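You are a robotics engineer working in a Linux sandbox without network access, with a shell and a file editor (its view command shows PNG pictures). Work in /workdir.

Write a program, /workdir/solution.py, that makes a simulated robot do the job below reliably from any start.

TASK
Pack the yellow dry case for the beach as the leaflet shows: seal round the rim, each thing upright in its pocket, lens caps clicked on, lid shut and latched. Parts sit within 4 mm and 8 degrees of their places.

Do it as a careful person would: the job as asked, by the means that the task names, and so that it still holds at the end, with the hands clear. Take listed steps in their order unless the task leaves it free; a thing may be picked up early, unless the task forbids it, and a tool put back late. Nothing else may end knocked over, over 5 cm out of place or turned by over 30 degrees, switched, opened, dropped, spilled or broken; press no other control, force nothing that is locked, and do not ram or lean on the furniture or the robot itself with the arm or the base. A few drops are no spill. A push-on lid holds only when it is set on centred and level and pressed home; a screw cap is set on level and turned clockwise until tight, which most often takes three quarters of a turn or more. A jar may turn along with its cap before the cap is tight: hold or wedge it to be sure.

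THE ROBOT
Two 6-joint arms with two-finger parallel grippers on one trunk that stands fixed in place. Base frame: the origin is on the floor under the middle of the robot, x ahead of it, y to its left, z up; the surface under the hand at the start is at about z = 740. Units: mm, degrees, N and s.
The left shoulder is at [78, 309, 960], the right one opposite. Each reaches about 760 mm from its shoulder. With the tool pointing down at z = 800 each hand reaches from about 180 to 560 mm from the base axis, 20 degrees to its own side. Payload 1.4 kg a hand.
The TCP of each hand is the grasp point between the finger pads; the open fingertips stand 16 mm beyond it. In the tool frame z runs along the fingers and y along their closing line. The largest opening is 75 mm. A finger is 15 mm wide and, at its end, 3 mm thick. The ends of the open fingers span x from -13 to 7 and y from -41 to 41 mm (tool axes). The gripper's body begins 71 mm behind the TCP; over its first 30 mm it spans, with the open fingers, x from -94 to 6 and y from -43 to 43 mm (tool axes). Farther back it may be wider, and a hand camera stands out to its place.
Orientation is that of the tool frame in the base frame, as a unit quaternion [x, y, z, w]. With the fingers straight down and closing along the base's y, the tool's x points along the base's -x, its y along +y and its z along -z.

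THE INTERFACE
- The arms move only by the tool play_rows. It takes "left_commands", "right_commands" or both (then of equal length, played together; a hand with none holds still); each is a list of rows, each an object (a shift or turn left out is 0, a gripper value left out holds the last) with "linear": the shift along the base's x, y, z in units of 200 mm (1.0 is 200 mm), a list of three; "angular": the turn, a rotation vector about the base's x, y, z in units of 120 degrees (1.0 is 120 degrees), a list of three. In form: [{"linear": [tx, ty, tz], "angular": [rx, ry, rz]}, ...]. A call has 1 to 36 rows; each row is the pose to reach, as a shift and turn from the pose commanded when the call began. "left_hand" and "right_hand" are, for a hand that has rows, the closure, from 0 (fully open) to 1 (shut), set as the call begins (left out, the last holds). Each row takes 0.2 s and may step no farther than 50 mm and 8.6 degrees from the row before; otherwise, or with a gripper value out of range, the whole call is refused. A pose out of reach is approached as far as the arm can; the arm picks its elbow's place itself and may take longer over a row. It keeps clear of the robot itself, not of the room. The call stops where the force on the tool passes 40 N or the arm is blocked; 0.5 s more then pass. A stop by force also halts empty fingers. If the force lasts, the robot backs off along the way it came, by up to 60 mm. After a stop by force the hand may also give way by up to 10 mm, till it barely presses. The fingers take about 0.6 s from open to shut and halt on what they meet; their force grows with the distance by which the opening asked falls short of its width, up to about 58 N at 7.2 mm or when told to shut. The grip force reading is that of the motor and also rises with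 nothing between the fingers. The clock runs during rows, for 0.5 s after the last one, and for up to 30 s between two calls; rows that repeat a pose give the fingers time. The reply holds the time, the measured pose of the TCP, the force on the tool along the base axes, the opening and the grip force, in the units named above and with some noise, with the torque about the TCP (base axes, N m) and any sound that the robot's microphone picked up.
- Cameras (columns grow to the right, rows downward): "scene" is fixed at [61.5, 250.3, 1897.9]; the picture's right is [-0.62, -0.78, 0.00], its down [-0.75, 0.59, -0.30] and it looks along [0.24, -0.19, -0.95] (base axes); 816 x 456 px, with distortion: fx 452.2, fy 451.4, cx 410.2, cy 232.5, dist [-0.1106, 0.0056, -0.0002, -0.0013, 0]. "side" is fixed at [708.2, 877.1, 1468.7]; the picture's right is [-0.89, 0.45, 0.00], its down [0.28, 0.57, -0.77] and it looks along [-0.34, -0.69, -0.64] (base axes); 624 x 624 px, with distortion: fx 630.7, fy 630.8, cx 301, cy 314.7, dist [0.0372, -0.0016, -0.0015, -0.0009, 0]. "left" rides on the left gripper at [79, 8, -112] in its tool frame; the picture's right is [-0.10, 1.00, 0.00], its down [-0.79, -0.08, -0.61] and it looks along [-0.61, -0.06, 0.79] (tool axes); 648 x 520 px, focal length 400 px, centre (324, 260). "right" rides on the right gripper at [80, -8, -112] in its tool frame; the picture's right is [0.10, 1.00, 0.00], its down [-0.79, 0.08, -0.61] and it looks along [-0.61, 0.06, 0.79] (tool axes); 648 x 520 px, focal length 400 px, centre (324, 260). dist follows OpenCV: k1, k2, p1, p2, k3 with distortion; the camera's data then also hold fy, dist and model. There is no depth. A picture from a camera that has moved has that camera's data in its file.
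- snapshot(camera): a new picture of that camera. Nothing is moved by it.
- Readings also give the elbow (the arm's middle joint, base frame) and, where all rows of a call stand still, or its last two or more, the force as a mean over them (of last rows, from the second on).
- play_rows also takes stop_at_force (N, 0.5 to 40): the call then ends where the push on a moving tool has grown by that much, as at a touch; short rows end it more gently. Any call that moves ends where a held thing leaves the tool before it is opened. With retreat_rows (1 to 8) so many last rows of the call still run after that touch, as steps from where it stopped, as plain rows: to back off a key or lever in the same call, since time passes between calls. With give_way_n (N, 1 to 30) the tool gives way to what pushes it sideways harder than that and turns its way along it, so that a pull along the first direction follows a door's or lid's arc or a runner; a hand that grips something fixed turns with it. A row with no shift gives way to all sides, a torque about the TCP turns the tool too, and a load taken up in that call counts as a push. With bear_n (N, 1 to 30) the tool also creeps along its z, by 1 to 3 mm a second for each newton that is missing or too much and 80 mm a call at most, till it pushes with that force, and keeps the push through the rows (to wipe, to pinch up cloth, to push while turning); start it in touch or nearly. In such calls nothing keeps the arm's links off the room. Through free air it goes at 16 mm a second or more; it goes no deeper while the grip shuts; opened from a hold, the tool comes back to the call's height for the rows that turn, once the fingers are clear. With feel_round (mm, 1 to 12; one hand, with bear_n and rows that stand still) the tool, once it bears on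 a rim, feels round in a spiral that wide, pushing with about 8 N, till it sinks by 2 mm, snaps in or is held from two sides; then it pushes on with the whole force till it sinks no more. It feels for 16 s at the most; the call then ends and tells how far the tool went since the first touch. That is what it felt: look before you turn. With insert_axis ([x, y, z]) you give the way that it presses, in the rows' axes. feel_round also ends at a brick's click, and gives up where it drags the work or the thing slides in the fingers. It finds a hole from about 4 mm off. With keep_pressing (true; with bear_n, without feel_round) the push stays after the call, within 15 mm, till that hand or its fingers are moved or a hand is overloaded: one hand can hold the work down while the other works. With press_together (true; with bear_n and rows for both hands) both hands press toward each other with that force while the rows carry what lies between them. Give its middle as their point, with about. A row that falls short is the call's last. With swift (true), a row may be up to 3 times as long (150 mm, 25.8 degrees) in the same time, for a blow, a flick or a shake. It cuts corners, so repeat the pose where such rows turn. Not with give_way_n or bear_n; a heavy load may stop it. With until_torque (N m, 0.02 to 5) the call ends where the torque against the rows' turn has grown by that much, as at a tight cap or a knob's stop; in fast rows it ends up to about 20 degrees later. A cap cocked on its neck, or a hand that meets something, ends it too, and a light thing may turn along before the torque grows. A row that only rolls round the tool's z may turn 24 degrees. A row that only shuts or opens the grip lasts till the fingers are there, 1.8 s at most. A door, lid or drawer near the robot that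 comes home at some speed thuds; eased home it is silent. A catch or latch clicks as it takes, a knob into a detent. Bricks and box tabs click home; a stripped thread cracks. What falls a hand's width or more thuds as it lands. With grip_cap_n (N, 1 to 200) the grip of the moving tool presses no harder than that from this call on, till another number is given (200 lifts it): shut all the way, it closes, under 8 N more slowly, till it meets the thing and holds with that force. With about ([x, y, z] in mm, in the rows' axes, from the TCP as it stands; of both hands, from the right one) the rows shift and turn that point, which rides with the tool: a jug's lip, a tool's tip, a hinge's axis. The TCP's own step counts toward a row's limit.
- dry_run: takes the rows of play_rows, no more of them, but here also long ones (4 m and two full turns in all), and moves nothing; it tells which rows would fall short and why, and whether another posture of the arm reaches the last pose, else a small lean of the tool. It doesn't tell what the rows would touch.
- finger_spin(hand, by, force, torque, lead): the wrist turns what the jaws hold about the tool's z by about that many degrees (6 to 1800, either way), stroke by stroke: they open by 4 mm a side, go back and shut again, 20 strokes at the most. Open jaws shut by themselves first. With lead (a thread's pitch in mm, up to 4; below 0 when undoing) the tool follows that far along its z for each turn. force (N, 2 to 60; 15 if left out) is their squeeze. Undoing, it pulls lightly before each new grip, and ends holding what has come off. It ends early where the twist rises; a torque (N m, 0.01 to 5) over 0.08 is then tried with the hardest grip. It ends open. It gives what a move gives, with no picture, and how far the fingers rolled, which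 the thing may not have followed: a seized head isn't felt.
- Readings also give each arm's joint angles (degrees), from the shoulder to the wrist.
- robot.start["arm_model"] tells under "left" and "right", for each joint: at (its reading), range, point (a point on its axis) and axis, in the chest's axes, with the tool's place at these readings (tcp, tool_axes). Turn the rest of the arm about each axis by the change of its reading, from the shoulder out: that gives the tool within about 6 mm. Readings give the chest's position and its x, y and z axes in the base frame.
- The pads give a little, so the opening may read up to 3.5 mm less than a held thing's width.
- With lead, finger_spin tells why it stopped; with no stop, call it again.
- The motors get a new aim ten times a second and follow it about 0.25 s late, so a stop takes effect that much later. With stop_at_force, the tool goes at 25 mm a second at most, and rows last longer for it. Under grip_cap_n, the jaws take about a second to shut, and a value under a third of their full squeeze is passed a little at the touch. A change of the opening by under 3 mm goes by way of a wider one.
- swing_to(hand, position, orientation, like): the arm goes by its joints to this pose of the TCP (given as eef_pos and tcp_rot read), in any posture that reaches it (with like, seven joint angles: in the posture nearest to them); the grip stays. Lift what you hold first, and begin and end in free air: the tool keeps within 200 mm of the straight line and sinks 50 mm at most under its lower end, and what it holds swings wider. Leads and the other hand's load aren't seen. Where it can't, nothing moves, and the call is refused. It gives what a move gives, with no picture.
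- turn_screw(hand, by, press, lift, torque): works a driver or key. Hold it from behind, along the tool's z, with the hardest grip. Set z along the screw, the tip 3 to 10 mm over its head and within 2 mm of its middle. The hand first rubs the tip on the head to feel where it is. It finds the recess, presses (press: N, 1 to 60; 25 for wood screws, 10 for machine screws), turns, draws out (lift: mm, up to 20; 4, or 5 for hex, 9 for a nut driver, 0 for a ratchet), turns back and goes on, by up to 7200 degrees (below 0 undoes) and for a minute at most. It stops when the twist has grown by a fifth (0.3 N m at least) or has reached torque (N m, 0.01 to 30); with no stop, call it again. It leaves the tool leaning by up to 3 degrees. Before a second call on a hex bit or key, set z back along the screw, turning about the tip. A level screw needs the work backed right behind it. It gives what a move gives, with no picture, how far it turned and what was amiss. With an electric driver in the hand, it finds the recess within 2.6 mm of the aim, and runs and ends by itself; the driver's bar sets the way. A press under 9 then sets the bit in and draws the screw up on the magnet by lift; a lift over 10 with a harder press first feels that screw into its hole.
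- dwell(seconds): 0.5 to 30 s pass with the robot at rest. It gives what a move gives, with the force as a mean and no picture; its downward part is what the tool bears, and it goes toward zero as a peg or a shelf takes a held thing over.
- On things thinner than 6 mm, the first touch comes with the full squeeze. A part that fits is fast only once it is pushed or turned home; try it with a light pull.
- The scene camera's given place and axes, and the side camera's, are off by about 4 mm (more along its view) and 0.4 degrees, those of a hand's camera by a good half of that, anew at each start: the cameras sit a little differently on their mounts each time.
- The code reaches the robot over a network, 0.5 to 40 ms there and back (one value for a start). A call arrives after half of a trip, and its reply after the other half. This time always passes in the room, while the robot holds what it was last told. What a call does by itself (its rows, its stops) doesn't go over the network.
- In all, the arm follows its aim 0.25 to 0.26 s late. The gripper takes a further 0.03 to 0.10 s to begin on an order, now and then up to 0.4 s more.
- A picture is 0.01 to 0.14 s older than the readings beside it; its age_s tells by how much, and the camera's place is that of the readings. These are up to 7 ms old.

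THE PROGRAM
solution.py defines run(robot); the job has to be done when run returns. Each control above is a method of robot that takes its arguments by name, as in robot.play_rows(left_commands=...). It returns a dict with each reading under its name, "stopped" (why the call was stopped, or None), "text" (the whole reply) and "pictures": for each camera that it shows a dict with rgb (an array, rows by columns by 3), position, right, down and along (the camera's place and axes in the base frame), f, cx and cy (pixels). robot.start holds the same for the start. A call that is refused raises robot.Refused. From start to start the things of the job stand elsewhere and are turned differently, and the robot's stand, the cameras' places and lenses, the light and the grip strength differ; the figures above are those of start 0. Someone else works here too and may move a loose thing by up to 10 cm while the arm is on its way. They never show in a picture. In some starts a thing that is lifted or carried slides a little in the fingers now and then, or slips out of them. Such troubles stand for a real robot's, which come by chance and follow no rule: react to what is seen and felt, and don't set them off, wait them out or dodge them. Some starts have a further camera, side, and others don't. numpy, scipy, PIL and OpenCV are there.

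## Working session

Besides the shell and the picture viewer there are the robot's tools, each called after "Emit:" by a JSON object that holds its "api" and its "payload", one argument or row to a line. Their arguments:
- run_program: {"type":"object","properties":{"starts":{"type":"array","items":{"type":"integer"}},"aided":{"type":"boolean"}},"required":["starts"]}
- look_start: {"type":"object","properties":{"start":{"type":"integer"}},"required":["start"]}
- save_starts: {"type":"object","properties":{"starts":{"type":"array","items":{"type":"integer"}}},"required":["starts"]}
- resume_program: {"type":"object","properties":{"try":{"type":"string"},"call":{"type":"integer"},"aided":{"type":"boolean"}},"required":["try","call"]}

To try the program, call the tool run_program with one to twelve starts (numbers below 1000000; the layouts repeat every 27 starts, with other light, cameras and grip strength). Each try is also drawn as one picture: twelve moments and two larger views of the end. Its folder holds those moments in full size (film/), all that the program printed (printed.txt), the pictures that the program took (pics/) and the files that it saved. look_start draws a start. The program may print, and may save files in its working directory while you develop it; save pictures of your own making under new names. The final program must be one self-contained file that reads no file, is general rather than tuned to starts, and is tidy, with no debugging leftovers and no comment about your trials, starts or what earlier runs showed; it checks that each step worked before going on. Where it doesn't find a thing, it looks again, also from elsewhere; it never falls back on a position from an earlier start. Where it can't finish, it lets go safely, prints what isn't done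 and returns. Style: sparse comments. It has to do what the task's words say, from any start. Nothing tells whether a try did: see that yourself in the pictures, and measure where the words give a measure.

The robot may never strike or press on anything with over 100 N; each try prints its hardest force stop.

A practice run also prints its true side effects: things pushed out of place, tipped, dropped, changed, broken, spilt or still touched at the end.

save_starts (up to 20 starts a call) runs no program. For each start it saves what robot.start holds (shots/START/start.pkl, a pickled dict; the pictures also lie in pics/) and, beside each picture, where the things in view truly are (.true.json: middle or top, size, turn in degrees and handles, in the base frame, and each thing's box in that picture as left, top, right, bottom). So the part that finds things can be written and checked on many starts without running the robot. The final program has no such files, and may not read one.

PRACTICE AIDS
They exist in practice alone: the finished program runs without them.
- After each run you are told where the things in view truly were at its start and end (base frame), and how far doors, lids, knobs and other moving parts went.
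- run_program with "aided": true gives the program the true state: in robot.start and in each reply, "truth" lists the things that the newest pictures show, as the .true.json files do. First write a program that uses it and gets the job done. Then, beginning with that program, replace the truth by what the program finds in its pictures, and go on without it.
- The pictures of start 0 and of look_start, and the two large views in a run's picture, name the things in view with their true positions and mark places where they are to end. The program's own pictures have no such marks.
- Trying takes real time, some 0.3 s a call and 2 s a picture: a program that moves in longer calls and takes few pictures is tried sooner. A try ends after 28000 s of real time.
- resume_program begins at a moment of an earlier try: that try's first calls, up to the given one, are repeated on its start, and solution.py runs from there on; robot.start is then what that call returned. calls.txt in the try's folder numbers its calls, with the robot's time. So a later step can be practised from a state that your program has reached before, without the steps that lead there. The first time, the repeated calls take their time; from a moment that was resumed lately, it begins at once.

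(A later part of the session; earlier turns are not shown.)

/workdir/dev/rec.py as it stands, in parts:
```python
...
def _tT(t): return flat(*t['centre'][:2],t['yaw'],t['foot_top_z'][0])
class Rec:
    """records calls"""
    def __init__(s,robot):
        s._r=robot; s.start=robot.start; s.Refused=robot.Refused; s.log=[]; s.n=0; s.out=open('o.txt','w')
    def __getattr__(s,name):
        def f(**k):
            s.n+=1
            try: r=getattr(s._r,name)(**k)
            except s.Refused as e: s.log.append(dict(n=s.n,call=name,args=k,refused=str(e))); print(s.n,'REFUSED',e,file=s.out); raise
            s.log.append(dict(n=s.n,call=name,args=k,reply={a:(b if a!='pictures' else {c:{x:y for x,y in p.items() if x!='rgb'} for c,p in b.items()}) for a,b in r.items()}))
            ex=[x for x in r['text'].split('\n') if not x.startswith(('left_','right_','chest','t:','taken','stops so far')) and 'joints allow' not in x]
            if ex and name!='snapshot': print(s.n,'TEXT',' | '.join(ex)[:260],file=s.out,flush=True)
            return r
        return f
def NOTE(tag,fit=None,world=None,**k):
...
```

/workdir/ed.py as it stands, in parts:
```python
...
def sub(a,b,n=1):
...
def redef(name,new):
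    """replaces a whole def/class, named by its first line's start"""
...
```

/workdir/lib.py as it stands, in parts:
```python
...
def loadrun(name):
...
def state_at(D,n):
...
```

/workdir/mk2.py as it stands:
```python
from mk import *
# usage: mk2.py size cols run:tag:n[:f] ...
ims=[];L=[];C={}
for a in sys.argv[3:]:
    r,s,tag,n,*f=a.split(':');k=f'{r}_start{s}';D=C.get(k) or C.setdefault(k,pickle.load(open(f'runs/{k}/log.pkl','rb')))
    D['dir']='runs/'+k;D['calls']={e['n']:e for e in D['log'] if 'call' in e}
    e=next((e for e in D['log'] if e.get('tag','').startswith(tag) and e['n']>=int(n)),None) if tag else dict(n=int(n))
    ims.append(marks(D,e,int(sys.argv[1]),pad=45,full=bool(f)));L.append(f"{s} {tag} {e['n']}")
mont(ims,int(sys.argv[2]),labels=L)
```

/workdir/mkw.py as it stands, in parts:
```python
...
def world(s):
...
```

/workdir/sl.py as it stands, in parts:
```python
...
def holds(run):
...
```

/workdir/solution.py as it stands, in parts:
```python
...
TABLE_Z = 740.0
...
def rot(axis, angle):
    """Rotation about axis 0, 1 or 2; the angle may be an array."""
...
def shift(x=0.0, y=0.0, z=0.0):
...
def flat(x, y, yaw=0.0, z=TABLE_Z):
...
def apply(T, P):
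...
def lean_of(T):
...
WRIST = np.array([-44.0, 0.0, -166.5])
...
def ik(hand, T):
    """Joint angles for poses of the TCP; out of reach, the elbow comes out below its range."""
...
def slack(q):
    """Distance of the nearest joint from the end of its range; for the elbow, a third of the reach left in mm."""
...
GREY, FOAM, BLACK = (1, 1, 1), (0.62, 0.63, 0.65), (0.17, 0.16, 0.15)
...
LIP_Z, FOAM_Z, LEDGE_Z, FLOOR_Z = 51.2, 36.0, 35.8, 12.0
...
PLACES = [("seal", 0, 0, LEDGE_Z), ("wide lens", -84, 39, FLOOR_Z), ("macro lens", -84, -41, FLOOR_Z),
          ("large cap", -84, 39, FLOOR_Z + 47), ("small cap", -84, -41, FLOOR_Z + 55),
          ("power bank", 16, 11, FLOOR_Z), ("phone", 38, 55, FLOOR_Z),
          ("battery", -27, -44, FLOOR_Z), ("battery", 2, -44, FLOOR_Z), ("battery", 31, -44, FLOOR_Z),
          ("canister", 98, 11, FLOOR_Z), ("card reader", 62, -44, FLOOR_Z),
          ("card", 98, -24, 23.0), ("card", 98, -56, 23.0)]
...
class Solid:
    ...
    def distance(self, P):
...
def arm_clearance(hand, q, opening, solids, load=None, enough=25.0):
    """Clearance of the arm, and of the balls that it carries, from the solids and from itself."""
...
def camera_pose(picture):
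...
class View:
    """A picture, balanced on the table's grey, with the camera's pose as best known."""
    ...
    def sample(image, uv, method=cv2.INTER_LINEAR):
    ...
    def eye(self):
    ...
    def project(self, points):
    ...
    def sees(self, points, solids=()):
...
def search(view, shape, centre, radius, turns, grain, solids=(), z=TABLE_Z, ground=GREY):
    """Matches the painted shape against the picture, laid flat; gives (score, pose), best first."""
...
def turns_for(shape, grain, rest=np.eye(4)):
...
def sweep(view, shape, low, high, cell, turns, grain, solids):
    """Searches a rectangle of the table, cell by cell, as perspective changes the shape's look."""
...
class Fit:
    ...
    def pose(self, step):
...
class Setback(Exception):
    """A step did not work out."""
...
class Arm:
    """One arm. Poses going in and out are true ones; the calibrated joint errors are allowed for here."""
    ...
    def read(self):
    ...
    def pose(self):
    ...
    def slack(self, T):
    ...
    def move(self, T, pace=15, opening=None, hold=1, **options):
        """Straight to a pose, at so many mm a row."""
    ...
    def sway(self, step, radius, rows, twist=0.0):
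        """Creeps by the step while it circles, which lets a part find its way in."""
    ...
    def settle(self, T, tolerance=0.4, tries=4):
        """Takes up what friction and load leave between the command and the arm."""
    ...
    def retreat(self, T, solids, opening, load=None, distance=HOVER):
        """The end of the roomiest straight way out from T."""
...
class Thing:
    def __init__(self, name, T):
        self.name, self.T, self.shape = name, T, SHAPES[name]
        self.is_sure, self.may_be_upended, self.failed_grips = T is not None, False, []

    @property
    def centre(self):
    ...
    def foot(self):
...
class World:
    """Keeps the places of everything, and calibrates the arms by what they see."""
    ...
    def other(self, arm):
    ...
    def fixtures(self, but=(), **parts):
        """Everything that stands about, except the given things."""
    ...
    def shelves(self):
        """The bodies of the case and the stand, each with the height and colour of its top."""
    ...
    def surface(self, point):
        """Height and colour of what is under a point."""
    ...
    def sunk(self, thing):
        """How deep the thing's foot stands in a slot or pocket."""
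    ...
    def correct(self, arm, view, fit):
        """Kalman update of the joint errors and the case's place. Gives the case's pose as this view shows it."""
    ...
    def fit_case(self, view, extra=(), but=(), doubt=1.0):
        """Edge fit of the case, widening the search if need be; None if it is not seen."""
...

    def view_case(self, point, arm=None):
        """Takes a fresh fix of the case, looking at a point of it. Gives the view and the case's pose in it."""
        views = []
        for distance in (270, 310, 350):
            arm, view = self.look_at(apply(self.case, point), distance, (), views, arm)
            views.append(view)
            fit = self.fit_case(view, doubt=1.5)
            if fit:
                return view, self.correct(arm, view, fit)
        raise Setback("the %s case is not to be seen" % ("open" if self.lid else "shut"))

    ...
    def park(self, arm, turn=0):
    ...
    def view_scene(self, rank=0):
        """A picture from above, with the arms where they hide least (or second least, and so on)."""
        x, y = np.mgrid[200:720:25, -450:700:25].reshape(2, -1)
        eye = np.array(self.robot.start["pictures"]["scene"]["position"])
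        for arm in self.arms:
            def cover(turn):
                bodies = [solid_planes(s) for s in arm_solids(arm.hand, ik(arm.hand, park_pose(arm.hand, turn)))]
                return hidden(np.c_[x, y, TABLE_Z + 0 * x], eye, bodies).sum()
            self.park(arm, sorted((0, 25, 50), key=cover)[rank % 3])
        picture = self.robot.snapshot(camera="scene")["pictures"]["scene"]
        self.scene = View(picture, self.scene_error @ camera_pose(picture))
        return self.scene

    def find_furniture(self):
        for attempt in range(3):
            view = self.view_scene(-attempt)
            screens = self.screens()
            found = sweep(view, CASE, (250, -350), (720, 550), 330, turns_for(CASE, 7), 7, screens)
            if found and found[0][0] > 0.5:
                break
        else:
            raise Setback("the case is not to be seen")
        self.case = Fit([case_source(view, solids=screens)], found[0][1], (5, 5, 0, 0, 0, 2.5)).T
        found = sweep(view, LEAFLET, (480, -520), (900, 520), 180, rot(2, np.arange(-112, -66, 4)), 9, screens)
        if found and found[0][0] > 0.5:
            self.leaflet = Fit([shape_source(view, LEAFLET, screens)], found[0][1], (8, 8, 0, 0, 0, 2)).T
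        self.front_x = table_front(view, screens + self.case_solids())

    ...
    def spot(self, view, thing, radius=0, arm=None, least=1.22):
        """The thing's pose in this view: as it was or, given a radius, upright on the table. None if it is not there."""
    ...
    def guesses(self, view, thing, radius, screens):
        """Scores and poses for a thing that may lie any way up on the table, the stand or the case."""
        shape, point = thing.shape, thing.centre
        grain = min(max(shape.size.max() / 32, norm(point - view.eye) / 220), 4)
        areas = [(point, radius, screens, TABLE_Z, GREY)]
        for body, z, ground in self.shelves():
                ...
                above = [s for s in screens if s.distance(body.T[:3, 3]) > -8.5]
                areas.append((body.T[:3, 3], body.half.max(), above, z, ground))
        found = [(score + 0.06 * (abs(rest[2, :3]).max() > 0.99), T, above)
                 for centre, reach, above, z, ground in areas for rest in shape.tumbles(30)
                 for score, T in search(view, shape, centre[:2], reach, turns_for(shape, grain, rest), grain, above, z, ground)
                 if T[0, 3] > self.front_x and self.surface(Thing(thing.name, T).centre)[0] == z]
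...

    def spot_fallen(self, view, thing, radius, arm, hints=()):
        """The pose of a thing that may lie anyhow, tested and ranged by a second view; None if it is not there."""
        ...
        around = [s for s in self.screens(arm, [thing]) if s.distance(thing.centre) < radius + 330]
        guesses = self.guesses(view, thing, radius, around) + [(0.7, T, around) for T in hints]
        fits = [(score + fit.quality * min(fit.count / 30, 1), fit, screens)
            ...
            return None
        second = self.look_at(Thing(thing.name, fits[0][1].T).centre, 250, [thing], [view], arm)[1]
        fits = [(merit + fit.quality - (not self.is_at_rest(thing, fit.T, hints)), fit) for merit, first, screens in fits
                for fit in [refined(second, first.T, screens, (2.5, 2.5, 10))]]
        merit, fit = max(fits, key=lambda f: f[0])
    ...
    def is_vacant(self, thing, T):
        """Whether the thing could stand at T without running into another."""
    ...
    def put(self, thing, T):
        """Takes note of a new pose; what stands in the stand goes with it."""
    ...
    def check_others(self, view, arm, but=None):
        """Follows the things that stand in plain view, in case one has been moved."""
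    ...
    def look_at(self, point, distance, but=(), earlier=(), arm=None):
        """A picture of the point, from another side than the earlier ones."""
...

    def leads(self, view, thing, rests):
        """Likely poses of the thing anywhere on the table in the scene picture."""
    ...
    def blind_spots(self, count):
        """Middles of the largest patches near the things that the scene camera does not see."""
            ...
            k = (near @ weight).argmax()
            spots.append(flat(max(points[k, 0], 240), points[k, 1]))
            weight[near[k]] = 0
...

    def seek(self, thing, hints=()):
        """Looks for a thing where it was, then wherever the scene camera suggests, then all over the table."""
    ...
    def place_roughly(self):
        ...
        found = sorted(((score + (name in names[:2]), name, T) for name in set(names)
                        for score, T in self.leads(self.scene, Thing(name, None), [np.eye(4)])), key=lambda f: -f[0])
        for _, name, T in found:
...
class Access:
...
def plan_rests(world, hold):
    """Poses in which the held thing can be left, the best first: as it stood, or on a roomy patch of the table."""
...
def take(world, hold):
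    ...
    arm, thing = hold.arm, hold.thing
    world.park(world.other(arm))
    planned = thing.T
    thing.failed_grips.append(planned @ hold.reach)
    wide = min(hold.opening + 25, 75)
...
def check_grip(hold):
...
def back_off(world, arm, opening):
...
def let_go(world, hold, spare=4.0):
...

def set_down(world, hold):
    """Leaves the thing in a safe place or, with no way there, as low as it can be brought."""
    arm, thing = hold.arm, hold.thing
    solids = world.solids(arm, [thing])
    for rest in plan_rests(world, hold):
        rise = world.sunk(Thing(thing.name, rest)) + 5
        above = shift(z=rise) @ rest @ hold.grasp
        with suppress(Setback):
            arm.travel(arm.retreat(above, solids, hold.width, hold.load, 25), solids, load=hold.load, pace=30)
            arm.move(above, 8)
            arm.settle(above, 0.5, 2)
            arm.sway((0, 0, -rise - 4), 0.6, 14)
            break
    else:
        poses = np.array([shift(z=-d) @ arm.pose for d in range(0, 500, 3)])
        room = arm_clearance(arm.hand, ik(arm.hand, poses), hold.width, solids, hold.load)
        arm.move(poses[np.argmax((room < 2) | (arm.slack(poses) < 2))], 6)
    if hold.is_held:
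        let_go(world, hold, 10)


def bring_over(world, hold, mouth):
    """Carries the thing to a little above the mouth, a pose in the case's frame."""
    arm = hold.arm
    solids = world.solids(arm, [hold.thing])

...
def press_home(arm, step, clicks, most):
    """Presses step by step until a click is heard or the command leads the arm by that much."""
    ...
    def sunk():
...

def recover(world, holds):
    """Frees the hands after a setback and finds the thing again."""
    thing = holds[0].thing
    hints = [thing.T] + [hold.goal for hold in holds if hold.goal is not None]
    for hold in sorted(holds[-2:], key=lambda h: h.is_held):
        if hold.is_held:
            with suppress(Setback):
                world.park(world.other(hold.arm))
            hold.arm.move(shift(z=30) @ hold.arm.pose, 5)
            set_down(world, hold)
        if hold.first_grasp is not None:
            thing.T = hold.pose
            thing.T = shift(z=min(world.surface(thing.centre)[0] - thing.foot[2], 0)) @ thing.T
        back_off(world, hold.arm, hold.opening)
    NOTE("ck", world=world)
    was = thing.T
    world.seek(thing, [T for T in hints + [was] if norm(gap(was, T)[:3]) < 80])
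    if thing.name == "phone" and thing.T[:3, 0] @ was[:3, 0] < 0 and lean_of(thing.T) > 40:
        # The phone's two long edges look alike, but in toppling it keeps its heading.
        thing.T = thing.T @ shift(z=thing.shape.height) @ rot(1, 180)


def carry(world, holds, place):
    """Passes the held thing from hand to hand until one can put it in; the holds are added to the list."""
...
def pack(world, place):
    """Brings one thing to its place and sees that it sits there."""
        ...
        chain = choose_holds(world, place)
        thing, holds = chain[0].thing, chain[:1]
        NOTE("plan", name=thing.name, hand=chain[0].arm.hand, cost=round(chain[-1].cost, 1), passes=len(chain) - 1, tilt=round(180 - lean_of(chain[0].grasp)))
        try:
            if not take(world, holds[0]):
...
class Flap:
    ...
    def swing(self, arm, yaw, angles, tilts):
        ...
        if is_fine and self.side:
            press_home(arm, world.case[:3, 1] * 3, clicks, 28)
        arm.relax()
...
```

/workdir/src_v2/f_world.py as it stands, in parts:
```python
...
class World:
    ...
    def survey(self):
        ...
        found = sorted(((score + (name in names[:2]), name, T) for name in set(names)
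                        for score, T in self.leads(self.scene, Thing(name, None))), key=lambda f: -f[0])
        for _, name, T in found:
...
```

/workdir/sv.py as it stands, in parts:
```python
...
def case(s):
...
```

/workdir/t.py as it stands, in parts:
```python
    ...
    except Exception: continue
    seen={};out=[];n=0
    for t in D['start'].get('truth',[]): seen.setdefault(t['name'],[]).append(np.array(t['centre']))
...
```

```bash
cd /workdir && sed -i "s/^    seen={};out/    if not isinstance(D,dict): continue\n    seen={};out/" t.py && python3 - < t.py
```

```text
007_start0 31 ['8 spare phone 14mm tilt0', '8 camera card 13mm tilt0', '8 camera card 13mm tilt0', '8 slotted block 13mm tilt0']
008_start3 59 ['36 macro lens 72mm tilt0']
011_start0 397 []
011_start14 425 []
015_start0 778 []
015_start2 263 ['118 macro lens 37mm tilt0', '206 orange power bank 28mm tilt90']
016_start1 656 ['269 spare phone 15mm tilt13', '271 camera card 16mm tilt0', '271 camera card 15mm tilt0', '271 slotted block 17mm tilt0', '286 camera card 12mm tilt4', '286 slotted block 13mm tilt0']
016_start4 549 []
016_start5 713 []
019_start21 499 []
019_start3 897 ['481 slotted block 30mm tilt20', '496 slotted block 46mm tilt19']
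019_start9 1012 ['695 camera card 86mm tilt9', '701 camera card 25mm tilt90']
023_start2 471 []
024_start11 2167 ['617 spare battery 13mm tilt2', '1308 spare battery 14mm tilt0', '1740 dry case 24mm tilt0', '1824 dry case 12mm tilt0']
024_start12 652 ['520 camera card 87mm tilt3', '525 camera card 23mm tilt90']
024_start19 653 []
024_start6 597 ['317 spare battery 60mm tilt90']
024_start7 545 []
024_start8 511 []
```

```bash
cd /workdir && awk '$1>=543 && $1<=566' runs/024_start19/o.txt | cut -c1-200; awk '$1>=385 && $1<=410' runs/024_start11/o.txt | cut -c1-200;  awk '$1>=516 && $1<=536' runs/024_start12/o.txt | cut -c1-200; python3 - 400 3 024:19:fallen:545 024:19:spot:561 024:12:spot:533 024:11:spot:386:f 024:11:fallen:386 024:11:fallen:402 < mk2.py
```

```text
543 SETBACK why=the card does not go in
555 ck 
558 spot name=card radius=125 merit=0
558 guess name=card scores=[90.9 89.9 89.5 88.6 87.5 86.1 86.1 86. 85.6 85.3 70. 70. ] merits=[178.4 177.7 175.9 174.2 174.1] q=0.87/42
560 fallen name=card merits=[125.2 121.4 120.7 229. 230.4] at=[474.5 -132.8 763.4] up=[0.7 -0. -0.7] bedded=False q=0.56/47
560 spot name=stand radius=0 merit=1.68 q=0.77/255
560 plan name=card hand=right cost=7.2 passes=1 tilt=105
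562 spot name=card radius=0 merit=1.58 q=0.78/42
562 spot name=stand radius=0 merit=1.72 q=0.78/245
566 at grip miss=[-0.3 0.3 -0.4 0.3 -0.1 0.2]
385 SETBACK why=the battery does not go in
393 ck 
396 spot name=battery radius=125 merit=0
396 guess name=battery scores=[80.9 75.4 74.8 73.3 72.1 71.2 70.2 69.9 69.6 68.6 70. 70. ] merits=[166. 135.4 133.8 126.9 117.8] q=0.85/35
398 fallen name=battery merits=[144.4 183.1 98.5 173.4 175.7] at=[431.2 4.6 807.7] up=[0.3 0. 1. ] bedded=False q=0.48/53
400 spot name=battery radius=125 merit=0
400 guess name=battery scores=[77.1 74.1 68.6 67.7 67. 66.7 65.8 65.4 65.4 65.4 70. 70. ] merits=[137.6 127.7 118.1 117.3 113.5] q=0.60/46
402 fallen name=battery merits=[105.5 189.3 181.1 100.2 65.9] at=[397. -4.7 797. ] up=[-0.9 -0. 0.4] bedded=False q=0.62/87
408 spot name=battery radius=90 merit=0.67 q=0.11/51
408 guess name=battery scores=[77.3 69.6 65.8 65.8 64.8 64.3 64. 63.3 62.9 62.5 70. 70. ] merits=[128.9 128.4 125.1] q=0.59/58
410 fallen name=battery merits=[178.8 85.5 166.8] at=[158.1 -420.6 767.6] up=[-0.1 0.9 -0.4] bedded=False q=0.50/35
516 SETBACK why=the card does not go in
528 ck 
530 spot name=card radius=125 merit=0
530 guess name=card scores=[90. 88.8 88.5 83.4 82.1 82. 80.5 77.4 77.3 75.7 70. ] merits=[158.2 147.4 139. 129.7 129.4] q=0.68/57
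532 fallen name=card merits=[234.4 208.1 104.2 178.2 174.8] at=[511.8 -163. 741.8] up=[0. 1. -0.1] bedded=True q=0.76/55
532 plan name=card hand=right cost=18.2 passes=1 tilt=75
534 spot name=card radius=0 merit=1.48 q=0.64/80
```

View /workdir/pics/m.png

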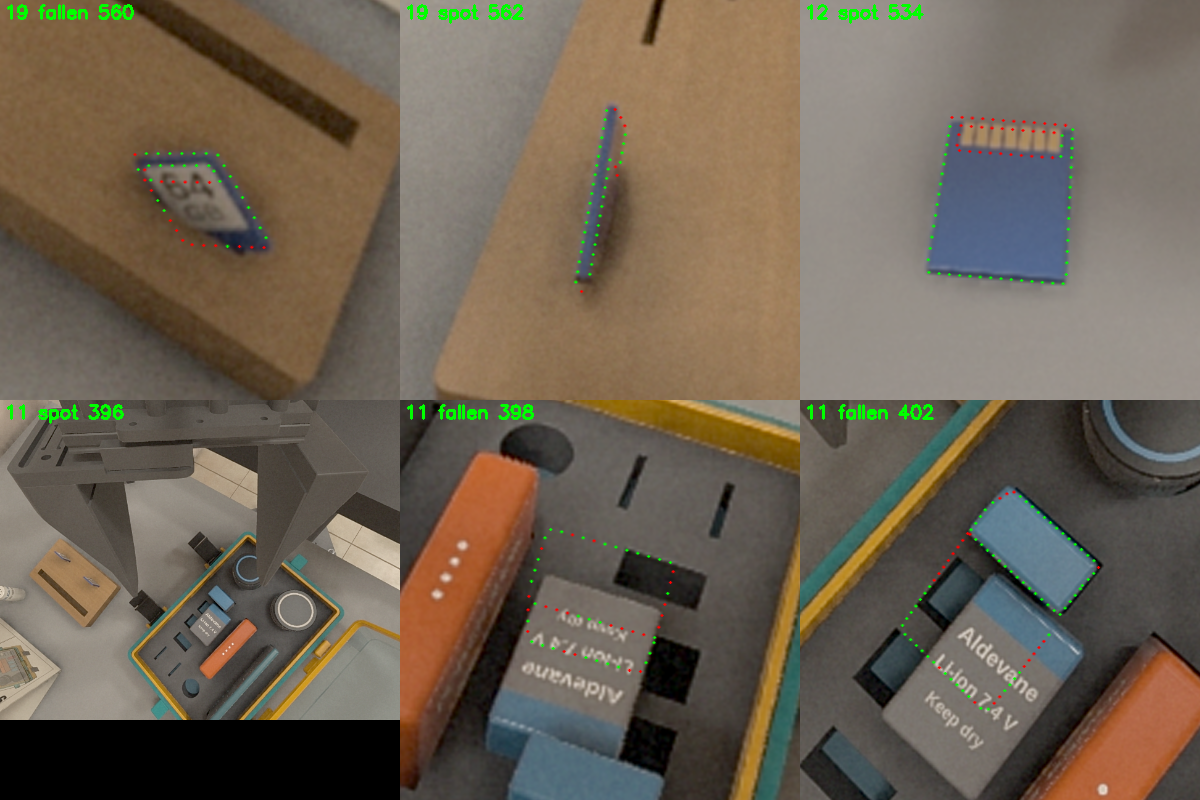

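```bash
cd /workdir && awk '$1>=480' runs/024_start7/o.txt | cut -c1-150; awk '$1>=474' runs/024_start8/o.txt | grep -E "plan|press|TEXT"| cut -c1-150; python3 - <<'E'
from ov import *
D=loadrun('024_start7')
for n in range(484,497): print(n,[{k:v for k,v in t.items() if k in('centre','angle','turned','at','value')} for t in state_at(D,n)['truth'] if 'left dry' in t['name'] or t['name']=='dry case'])
print([t for t in state_at(D,490)['truth'] if 'left dry' in t['name']])
E
```

```text
480 case d=[0. -2.5 3.5 0.3 0.4 -0.1] q=0.71/145
480 plan name=latch hand=left end=0 yaw=90 tilts=[17.5 35. ]
486 swing ok=True at=51.5 lead=[1. -0. 0.8] width=29.7
487 swing ok=True at=38.5 lead=[1.3 1.6 1.4] width=29.4
488 swing ok=True at=32.0 lead=[0.8 7.7 4.1] width=29.4
489 swing ok=True at=27.5 lead=[1.3 14.9 7.5] width=29.4
490 swing ok=True at=27.0 lead=[1.6 20.3 9. ] width=29.4
491 press lead=[21.8 -6.4 8.9 -1.2 -5.4 0.1] f=[-7. 2.3 -0.1]
492 press lead=[23.6 -6.9 8.7 -1.4 -5.9 0. ] f=[-9.9 2.8 7.7]
493 press lead=[25.9 -7.7 8.9 -1.6 -6.2 0. ] f=[-11.3 3.1 9.6]
498 case d=[1.2 -2.6 1.9 0.1 -0.1 -0.3] q=0.72/145
498 latch angle=25
498 plan name=latch hand=left end=0 yaw=90 tilts=[27.5 35. ]
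503 swing ok=True at=23.5 lead=[1.7 8.2 4.2] width=29.4
504 swing ok=True at=25.0 lead=[2. 18.9 7.6] width=29.4
505 press lead=[20.5 -6.6 8. -1.2 -4.9 -0.1] f=[-9.8 3.3 7.1]
506 press lead=[22.8 -6.8 7.9 -1.5 -5.5 -0.1] f=[-10.9 3. 10.8]
507 press lead=[25. -7.6 7.9 -1.6 -5.9 -0.1] f=[-12.3 3.7 14.3]
508 press lead=[27.2 -8.3 8. -1.8 -6.5 -0.1] f=[-14.4 4. 17.9]
513 case d=[1. -2.4 1.7 -0. -0.2 -0.2] q=0.71/145
513 latch angle=20
513 plan name=latch hand=left end=0 yaw=90 tilts=[30. 35.]
518 swing ok=True at=18.5 lead=[2. 8.9 3.5] width=29.7
519 swing ok=True at=18.5 lead=[2.2 14.4 4.9] width=29.4
520 press lead=[15.4 -5.4 5.1 -1.1 -4.1 -0. ] f=[-10.6 4.3 9.8]
521 press lead=[17.9 -5.7 5.1 -1.2 -4.5 0.1] f=[-11.7 4.8 12. ]
522 press lead=[19.8 -6.7 5.4 -1.4 -5. -0.1] f=[-12.4 3.4 16. ]
523 press lead=[20.5 -6.8 4.7 -1.4 -5.1 -0.1] f=[-11.8 3.7 17.2]
524 TEXT heard: click
524 press lead=[8.9 -3.7 0.6 -0.6 -2.2 -0.2] f=[-7.1 2.1 10.9]
527 plan name=latch hand=right end=0 yaw=-90 tilts=[-17.5 -27.5]
533 swing ok=True at=59.5 lead=[2.7 4. 6.2] width=29.4
534 swing ok=True at=49.5 lead=[1.8 6.3 9. ] width=29.7
535 swing ok=True at=42.5 lead=[1.5 11.9 11.8] width=29.7
536 swing ok=True at=34.0 lead=[0.9 17.6 11.9] width=29.7
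537 swing ok=True at=28.5 lead=[0.7 19.6 11. ] width=29.7
538 press lead=[16.7 -3.8 8.4 -0.9 -5.1 -0.7] f=[-11.2 -4. 3.6]
539 press lead=[10.4 -2.7 5. -0.7 -3.6 -0.4] f=[-6.3 -4.7 2.2]
540 press lead=[8.2 -2.4 3.3 -0.8 -3. -0.2] f=[-4.7 -4.8 1.4]
541 TEXT heard: click
541 press lead=[9.7 -2.7 3.6 -0.6 -3. -0. ] f=[-4.3 3.8 2.9]
545 cpu 69
475 plan name=latch hand=left end=0 yaw=90 tilts=[12.5 32.5]
485 press lead=[20.7 -0.6 6.4 0.2 -5.4 0.3] f=[-9.8 0.7 5.3]
486 press lead=[22.5 -0.5 6.2 0.2 -6. 0.4] f=[-10.6 1.9 8.2]
487 press lead=[24.7 -0.7 6.3 -0.1 -6.2 0.4] f=[-15.2 4.4 17.5]
488 press lead=[23.5 -1. 5.5 -0.4 -6. 0.9] f=[-12.8 1.2 18.4]
489 TEXT heard: click
489 press lead=[13.1 -0.9 2.9 -0.6 -3.5 1.4] f=[-4. 1.3 7.8]
492 plan name=latch hand=left end=0 yaw=90 tilts=[12.5 32.5]
503 press lead=[15.7 -1.3 5.5 -0.6 -4.2 1.1] f=[-5.5 1.4 -0.5]
504 press lead=[15.3 -1.4 4.9 -0.7 -4.1 1.5] f=[-4.6 2.1 0.1]
505 press lead=[14.3 -1.8 4.3 -0.7 -4.1 1.6] f=[-4.7 3.4 1.6]
506 press lead=[14. -1.5 3.7 -0.9 -4. 1.6] f=[-4.4 4.1 2.1]
507 TEXT heard: click
507 press lead=[15.3 -1.4 3.6 -0.9 -4.1 1.5] f=[-6.6 4.1 1.9]
484 [{'centre': [521.0, 103.0, 766.0]}, {'centre': [415.0, 199.0, 769.0]}]
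485 [{'centre': [521.0, 103.0, 766.0]}, {'centre': [415.0, 199.0, 769.0]}]
486 [{'centre': [521.0, 103.0, 766.0]}, {'centre': [418.0, 199.0, 775.0]}]
487 [{'centre': [521.0, 103.0, 766.0]}, {'centre': [421.0, 198.0, 780.0]}]
488 [{'centre': [521.0, 103.0, 767.0]}, {'centre': [423.0, 197.0, 783.0]}]
489 [{'centre': [520.0, 103.0, 766.0]}, {'centre': [424.0, 197.0, 783.0]}]
490 [{'centre': [520.0, 103.0, 766.0]}, {'centre': [424.0, 197.0, 783.0]}]
491 [{'centre': [520.0, 103.0, 766.0]}, {'centre': [424.0, 197.0, 783.0]}]
492 [{'centre': [520.0, 103.0, 766.0]}, {'centre': [425.0, 197.0, 783.0]}]
493 [{'centre': [520.0, 103.0, 766.0]}, {'centre': [425.0, 197.0, 783.0]}]
494 [{'centre': [521.0, 103.0, 766.0]}, {'centre': [425.0, 197.0, 783.0]}]
495 [{'centre': [521.0, 103.0, 766.0]}, {'centre': [425.0, 197.0, 783.0]}]
496 [{'centre': [521.0, 103.0, 766.0]}, {'centre': [425.0, 197.0, 783.0]}]
[{'name': 'left dry case latch', 'centre': [424.0, 197.0, 783.0], 'handles': [[415.0, 199.0, 799.0]], 'moves': 'turns', 'axis': [-0.24, -0.97, 0.0], 'pivot': [439.0, 193.0, 762.0], 'now': 28.6, 'shut_open': [0.0, 65.0]}]
```

```bash
cd /workdir && python3 - <<'E'
from ed import *
sub("            press_home(arm, world.case[:3, 1] * 3, clicks, 28)",
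"""            # The wrist is the softest joint, so the push is made by bending it.
            press_home(arm, np.cross(arm.pose[:3, :3] @ WRIST, world.case[:3, 0]) / 55, clicks, 36)""")
redef("    def leads(",'''
    def leads(self, view, thing):
        """Likely upright poses of the thing anywhere on the table in the scene picture."""
        shape, grain = thing.shape, 5 if thing.shape.is_large else 3.2
        screens = self.screens(but=[t for t in self.loose if t is thing or not t.is_sure] + self.riders(thing))
        found = sweep(view, shape, (self.front_x, -560), (860, 920), 370, turns_for(shape, grain), grain, screens)
        return [f for f in found[:10] if self.is_vacant(thing, f[1])]

    def changes(self, thing):
        """Places where the scene picture has changed by about the thing's size, the likeliest first."""
        before, now = self.scene, self.view_scene()
        old, new = (cv2.GaussianBlur(view.tones, (0, 0), 0.8) for view in (before, now))
        change = np.maximum(new - cv2.dilate(old, None), cv2.erode(old, None) - new).max(2)
        x, y = np.mgrid[self.front_x - 20:900:4, -620:960:4]
        points = np.dstack([x, y, TABLE_Z + 15 + 0 * x])
        for body, z, _ in self.shelves():
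            points[body.distance(points) < 0, 2] = z + 12
        seen = now.sees(points.reshape(-1, 3), self.solids()[len(self.fixtures()):]).reshape(x.shape)
        change = np.clip(View.sample(change, now.project(points)) / 0.12 - 0.5, 0, 1) * seen
        change = cv2.GaussianBlur(change, (0, 0), thing.shape.size.max() / 10)
        peaks = (change >= cv2.dilate(change, np.ones((15, 15)))) & (change > max(0.25 * change.max(), 0.02))
        odds = change[peaks] / (1 + 3 * (norm(points[peaks, :2] - thing.origin, axis=1) < 15))
        NOTE("changes", at=points[peaks][np.argsort(-odds)[:4], :2].tolist(), odds=np.sort(100 * odds)[::-1][:4])
        return points[peaks][np.argsort(-odds)[:3]]
''')
sub("""        self.scene = View(picture, self.scene_error @ camera_pose(picture))
        return self.scene
""","""        return View(picture, self.scene_error @ camera_pose(picture))
""")
sub("            view = self.view_scene(-attempt)\n","            view = self.scene = self.view_scene(-attempt)\n")
sub("self.leads(self.scene, Thing(name, None), [np.eye(4)])","self.leads(self.scene, Thing(name, None))")
sub("""        self.is_sure, self.may_be_upended, self.failed_grips = T is not None, False, []
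""","""        self.is_sure, self.may_be_upended, self.failed_grips, self.origin = T is not None, False, [], np.zeros(2)
""")
sub("spots.append(flat(max(points[k, 0], 240), points[k, 1]))","spots.append(points[k])")
redef("    def seek(",'''
    def likely_places(self, thing):
        """Points to look for a thing at, each with a radius: where the scene camera suggests, and at last everywhere."""
        last = [] if thing.T is None else [(thing.centre, 125)]
        if thing.is_sure:
            changes = [(point, 25 + 0.4 * thing.shape.size.max()) for point in self.changes(thing)]
            yield from changes + last + changes + [(apply(self.case, (0, 0, FOAM_Z)), 140)]
        yield from ((T[:3, 3], 70) for score, T in self.leads(self.view_scene(), thing)[:4] if score > 0.55)
        yield from last + [(point, 130) for point in self.blind_spots(3)]
        yield from ((T[:3, 3], 70) for _, T in self.leads(self.view_scene(-1), thing)[:3])
        yield from (((x, y, TABLE_Z), 130) for x in range(self.front_x + 90, 760, 190) for y in range(-420, 800, 200))

    def seek(self, thing, hints=()):
        """Finds a thing that is not where it was thought to be; the hints are poses that it may well have."""
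        last, views, stands = thing.T, [], thing.name == "stand" or not thing.is_sure
        riders = [(rider, inv(last) @ rider.T) for rider in self.riders(thing)]
        self.loose = [t for t in self.loose if t not in dict(riders)]
        for point, radius in self.likely_places(thing):
            thing.T = flat(*point[:2], 0, max(point[2] - thing.shape.height / 2, TABLE_Z))
            with suppress(Setback):
                arm, view = self.look_at(thing.centre, 400 if thing.name == "seal" else 290, [thing], views)
                views.append(view)
                self.follow_case(arm, view, thing)
                T = self.spot(view, thing, radius, arm, 1.3 if stands else 1.6)
                if T is None and not stands:
                    T = self.spot_fallen(view, thing, radius, arm, hints)
                if T is not None:
                    self.put(thing, T)
                    thing.may_be_upended |= lean_of(T) > 40
                    for rider, seat in riders:
                        rider.T = T @ seat
                        self.loose.append(rider)
                    self.check_others(view, arm, thing)
                    return
        raise Setback("the %s is not to be found" % thing.name)
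''')
sub('''    def view_case(self, point, arm=None):''','''    def follow_case(self, arm, view, thing):
        """If the thing is at the case, sets the view so that it shows the case just where it is reckoned to be."""
        if self.shelves()[0][0].distance(thing.centre) < 60:
            fit = self.fit_case(view, but=[thing], doubt=1.5)
            if fit:
                seen = self.correct(arm, view, fit)
                view.T = self.case @ inv(seen) @ view.T

    def view_case(self, point, arm=None):''')
sub("""[thing], [view], arm)[1]
""","""[thing], [view], arm)[1]
        self.follow_case(arm, second, thing)
""")
sub("areas.append((body.T[:3, 3], body.half.max(), above, z, ground))","areas.append((above, z, ground))")
sub("areas = [(point, radius, screens, TABLE_Z, GREY)]","areas = [(screens, TABLE_Z, GREY)]")
sub("for centre, reach, above, z, ground in areas","for above, z, ground in areas")
sub("search(view, shape, centre[:2], reach, turns_for(shape, grain, rest)","search(view, shape, point[:2], radius, turns_for(shape, grain, rest)")
sub("""guesses = self.guesses(view, thing, radius, around) + [(0.7, T, around) for T in hints]""",
"""hints = [T for T in hints if norm(T[:2, 3] - thing.centre[:2]) < radius]
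        guesses = self.guesses(view, thing, radius, around) + [(0.9, T, around) for T in hints]""")
redef("def recover(",'''
def recover(world, holds):
    """Frees the hands after a setback, and finds the thing again if it has got away."""
    thing, is_lost = holds[0].thing, True
    hints = [thing.T] + [hold.goal for hold in holds if hold.goal is not None]
    for hold in sorted(holds[-2:], key=lambda h: h.is_held):
        if hold.is_held:
            with suppress(Setback):
                world.park(world.other(hold.arm))
            hold.arm.move(shift(z=30) @ hold.arm.pose, 5)
            is_lost = not set_down(world, hold)
        if hold.first_grasp is not None:
            thing.T = hold.pose
            thing.T = shift(z=min(world.surface(thing.centre)[0] - thing.foot[2], 0)) @ thing.T
        back_off(world, hold.arm, hold.opening)
    NOTE("ck", world=world)
    if is_lost:
        was = thing.T
        world.seek(thing, hints)
        if thing.name == "phone" and thing.T[:3, 0] @ was[:3, 0] < 0 and lean_of(thing.T) > 40:
            # The phone's two long edges look alike, but in toppling it keeps its heading.
            thing.T = thing.T @ shift(z=thing.shape.height) @ rot(1, 180)
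''')
redef("def set_down(",'''
def set_down(world, hold):
    """Leaves the thing in a safe place. With no way there it lets go as low as it can, and gives False."""
    arm, thing = hold.arm, hold.thing
    solids = world.solids(arm, [thing])
    for rest in plan_rests(world, hold):
        rise = world.sunk(Thing(thing.name, rest)) + 5
        above = shift(z=rise) @ rest @ hold.grasp
        with suppress(Setback):
            arm.travel(arm.retreat(above, solids, hold.width, hold.load, 25), solids, load=hold.load, pace=30)
            arm.move(above, 8)
            arm.settle(above, 0.5, 2)
            arm.sway((0, 0, -rise - 4), 0.6, 14)
            check_grip(hold)
            let_go(world, hold, 10)
            thing.T = rest
            return True
        if not hold.is_held:
            return False
    poses = np.array([shift(z=-d) @ arm.pose for d in range(0, 500, 3)])
    room = arm_clearance(arm.hand, ik(arm.hand, poses), hold.width, solids, hold.load)
    arm.move(poses[np.argmax((room < 2) | (arm.slack(poses) < 2))], 6)
    let_go(world, hold, 10)
    return False
''')
sub("""        thing, holds = chain[0].thing, chain[:1]
""","""        thing, holds = chain[0].thing, chain[:1]
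        world.scene, thing.origin = world.view_scene(), thing.centre[:2]
""")
sub("""    world.park(world.other(arm))
    planned = thing.T
""","""    planned = thing.T
""")
E
python3 - <<'E'
s=open('/workdir/dev/rec.py').read()
s=s.replace("            s.n+=1\n","            s.n+=1\n            if _tm.time()-s.t0>LIMIT: raise RuntimeError('dev time limit')\n").replace("s.log=[];","s.log=[]; s.t0=_tm.time();").replace("class Rec:","LIMIT=2400\nclass Rec:")
open('/workdir/dev/rec.py','w').write(s)
E
cat > dev/fault.py <<'E'

# dev only: lets chosen things fall while they are carried
_travel=Arm.travel;_play=Arm.play;FAULT=dict(arm=None,todo=False)
def travel(self,T,solids,opening=None,load=None,pace=40):
    if load is not None and FAULT['todo']: FAULT.update(arm=self,todo=False)
    return _travel(self,T,solids,opening,load,pace)
def play(self,aims,opening=None,**o):
    if FAULT['arm'] is not self: return _play(self,aims,opening,**o)
    FAULT['arm']=None;k=int(RNG.uniform(0,.95)*len(aims));NOTE('FAULT',k=k,of=len(aims))
    if k: _play(self,aims[:k])
    _play(self,(aims[k:k+3]+aims[-1:]*3)[:3],self.opening+4);_play(self,[self.command]*3,0)
    return 'the held thing left the tool'
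Arm.travel,Arm.play=travel,play
def finish(world):
    global RNG
    RNG=np.random.default_rng(int(abs(world.robot.start['left_eef_pos'][0])*100)+SEED)
    pick=RNG.choice(14,NFAULT,replace=False,p=np.array(WEIGHT)/sum(WEIGHT))
    for k,place in enumerate(PLACES[:max(pick)+1]):
        if place not in world.filled:
            FAULT['todo']=k in pick
            try: pack(world, place)
            except Setback as t:
                NOTE("SKIP",why=str(t)); print("SKIP",t)
                if 'lens' in place[0]: return
_lp=World.likely_places
World.likely_places=lambda s,t:itertools.islice(_lp(s,t),5 if t.is_sure else 99)
SEED,NFAULT,WEIGHT=0,4,[1,1.5,1.5,1.2,1.2,2,2,1,.5,.5,1.5,1.5,1,.5]
E
cat src/*.py dev/rec.py dev/fault.py > solution.py; python3 -c "
import ast;ast.parse(open('/workdir/solution.py').read())"; (for i in $(seq 40); do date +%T; top -bn1 | sed -n '3,4p;8,12p'; sleep 60; done > /tmp/top.txt 2>&1 &)
```

```text
(no output)
```

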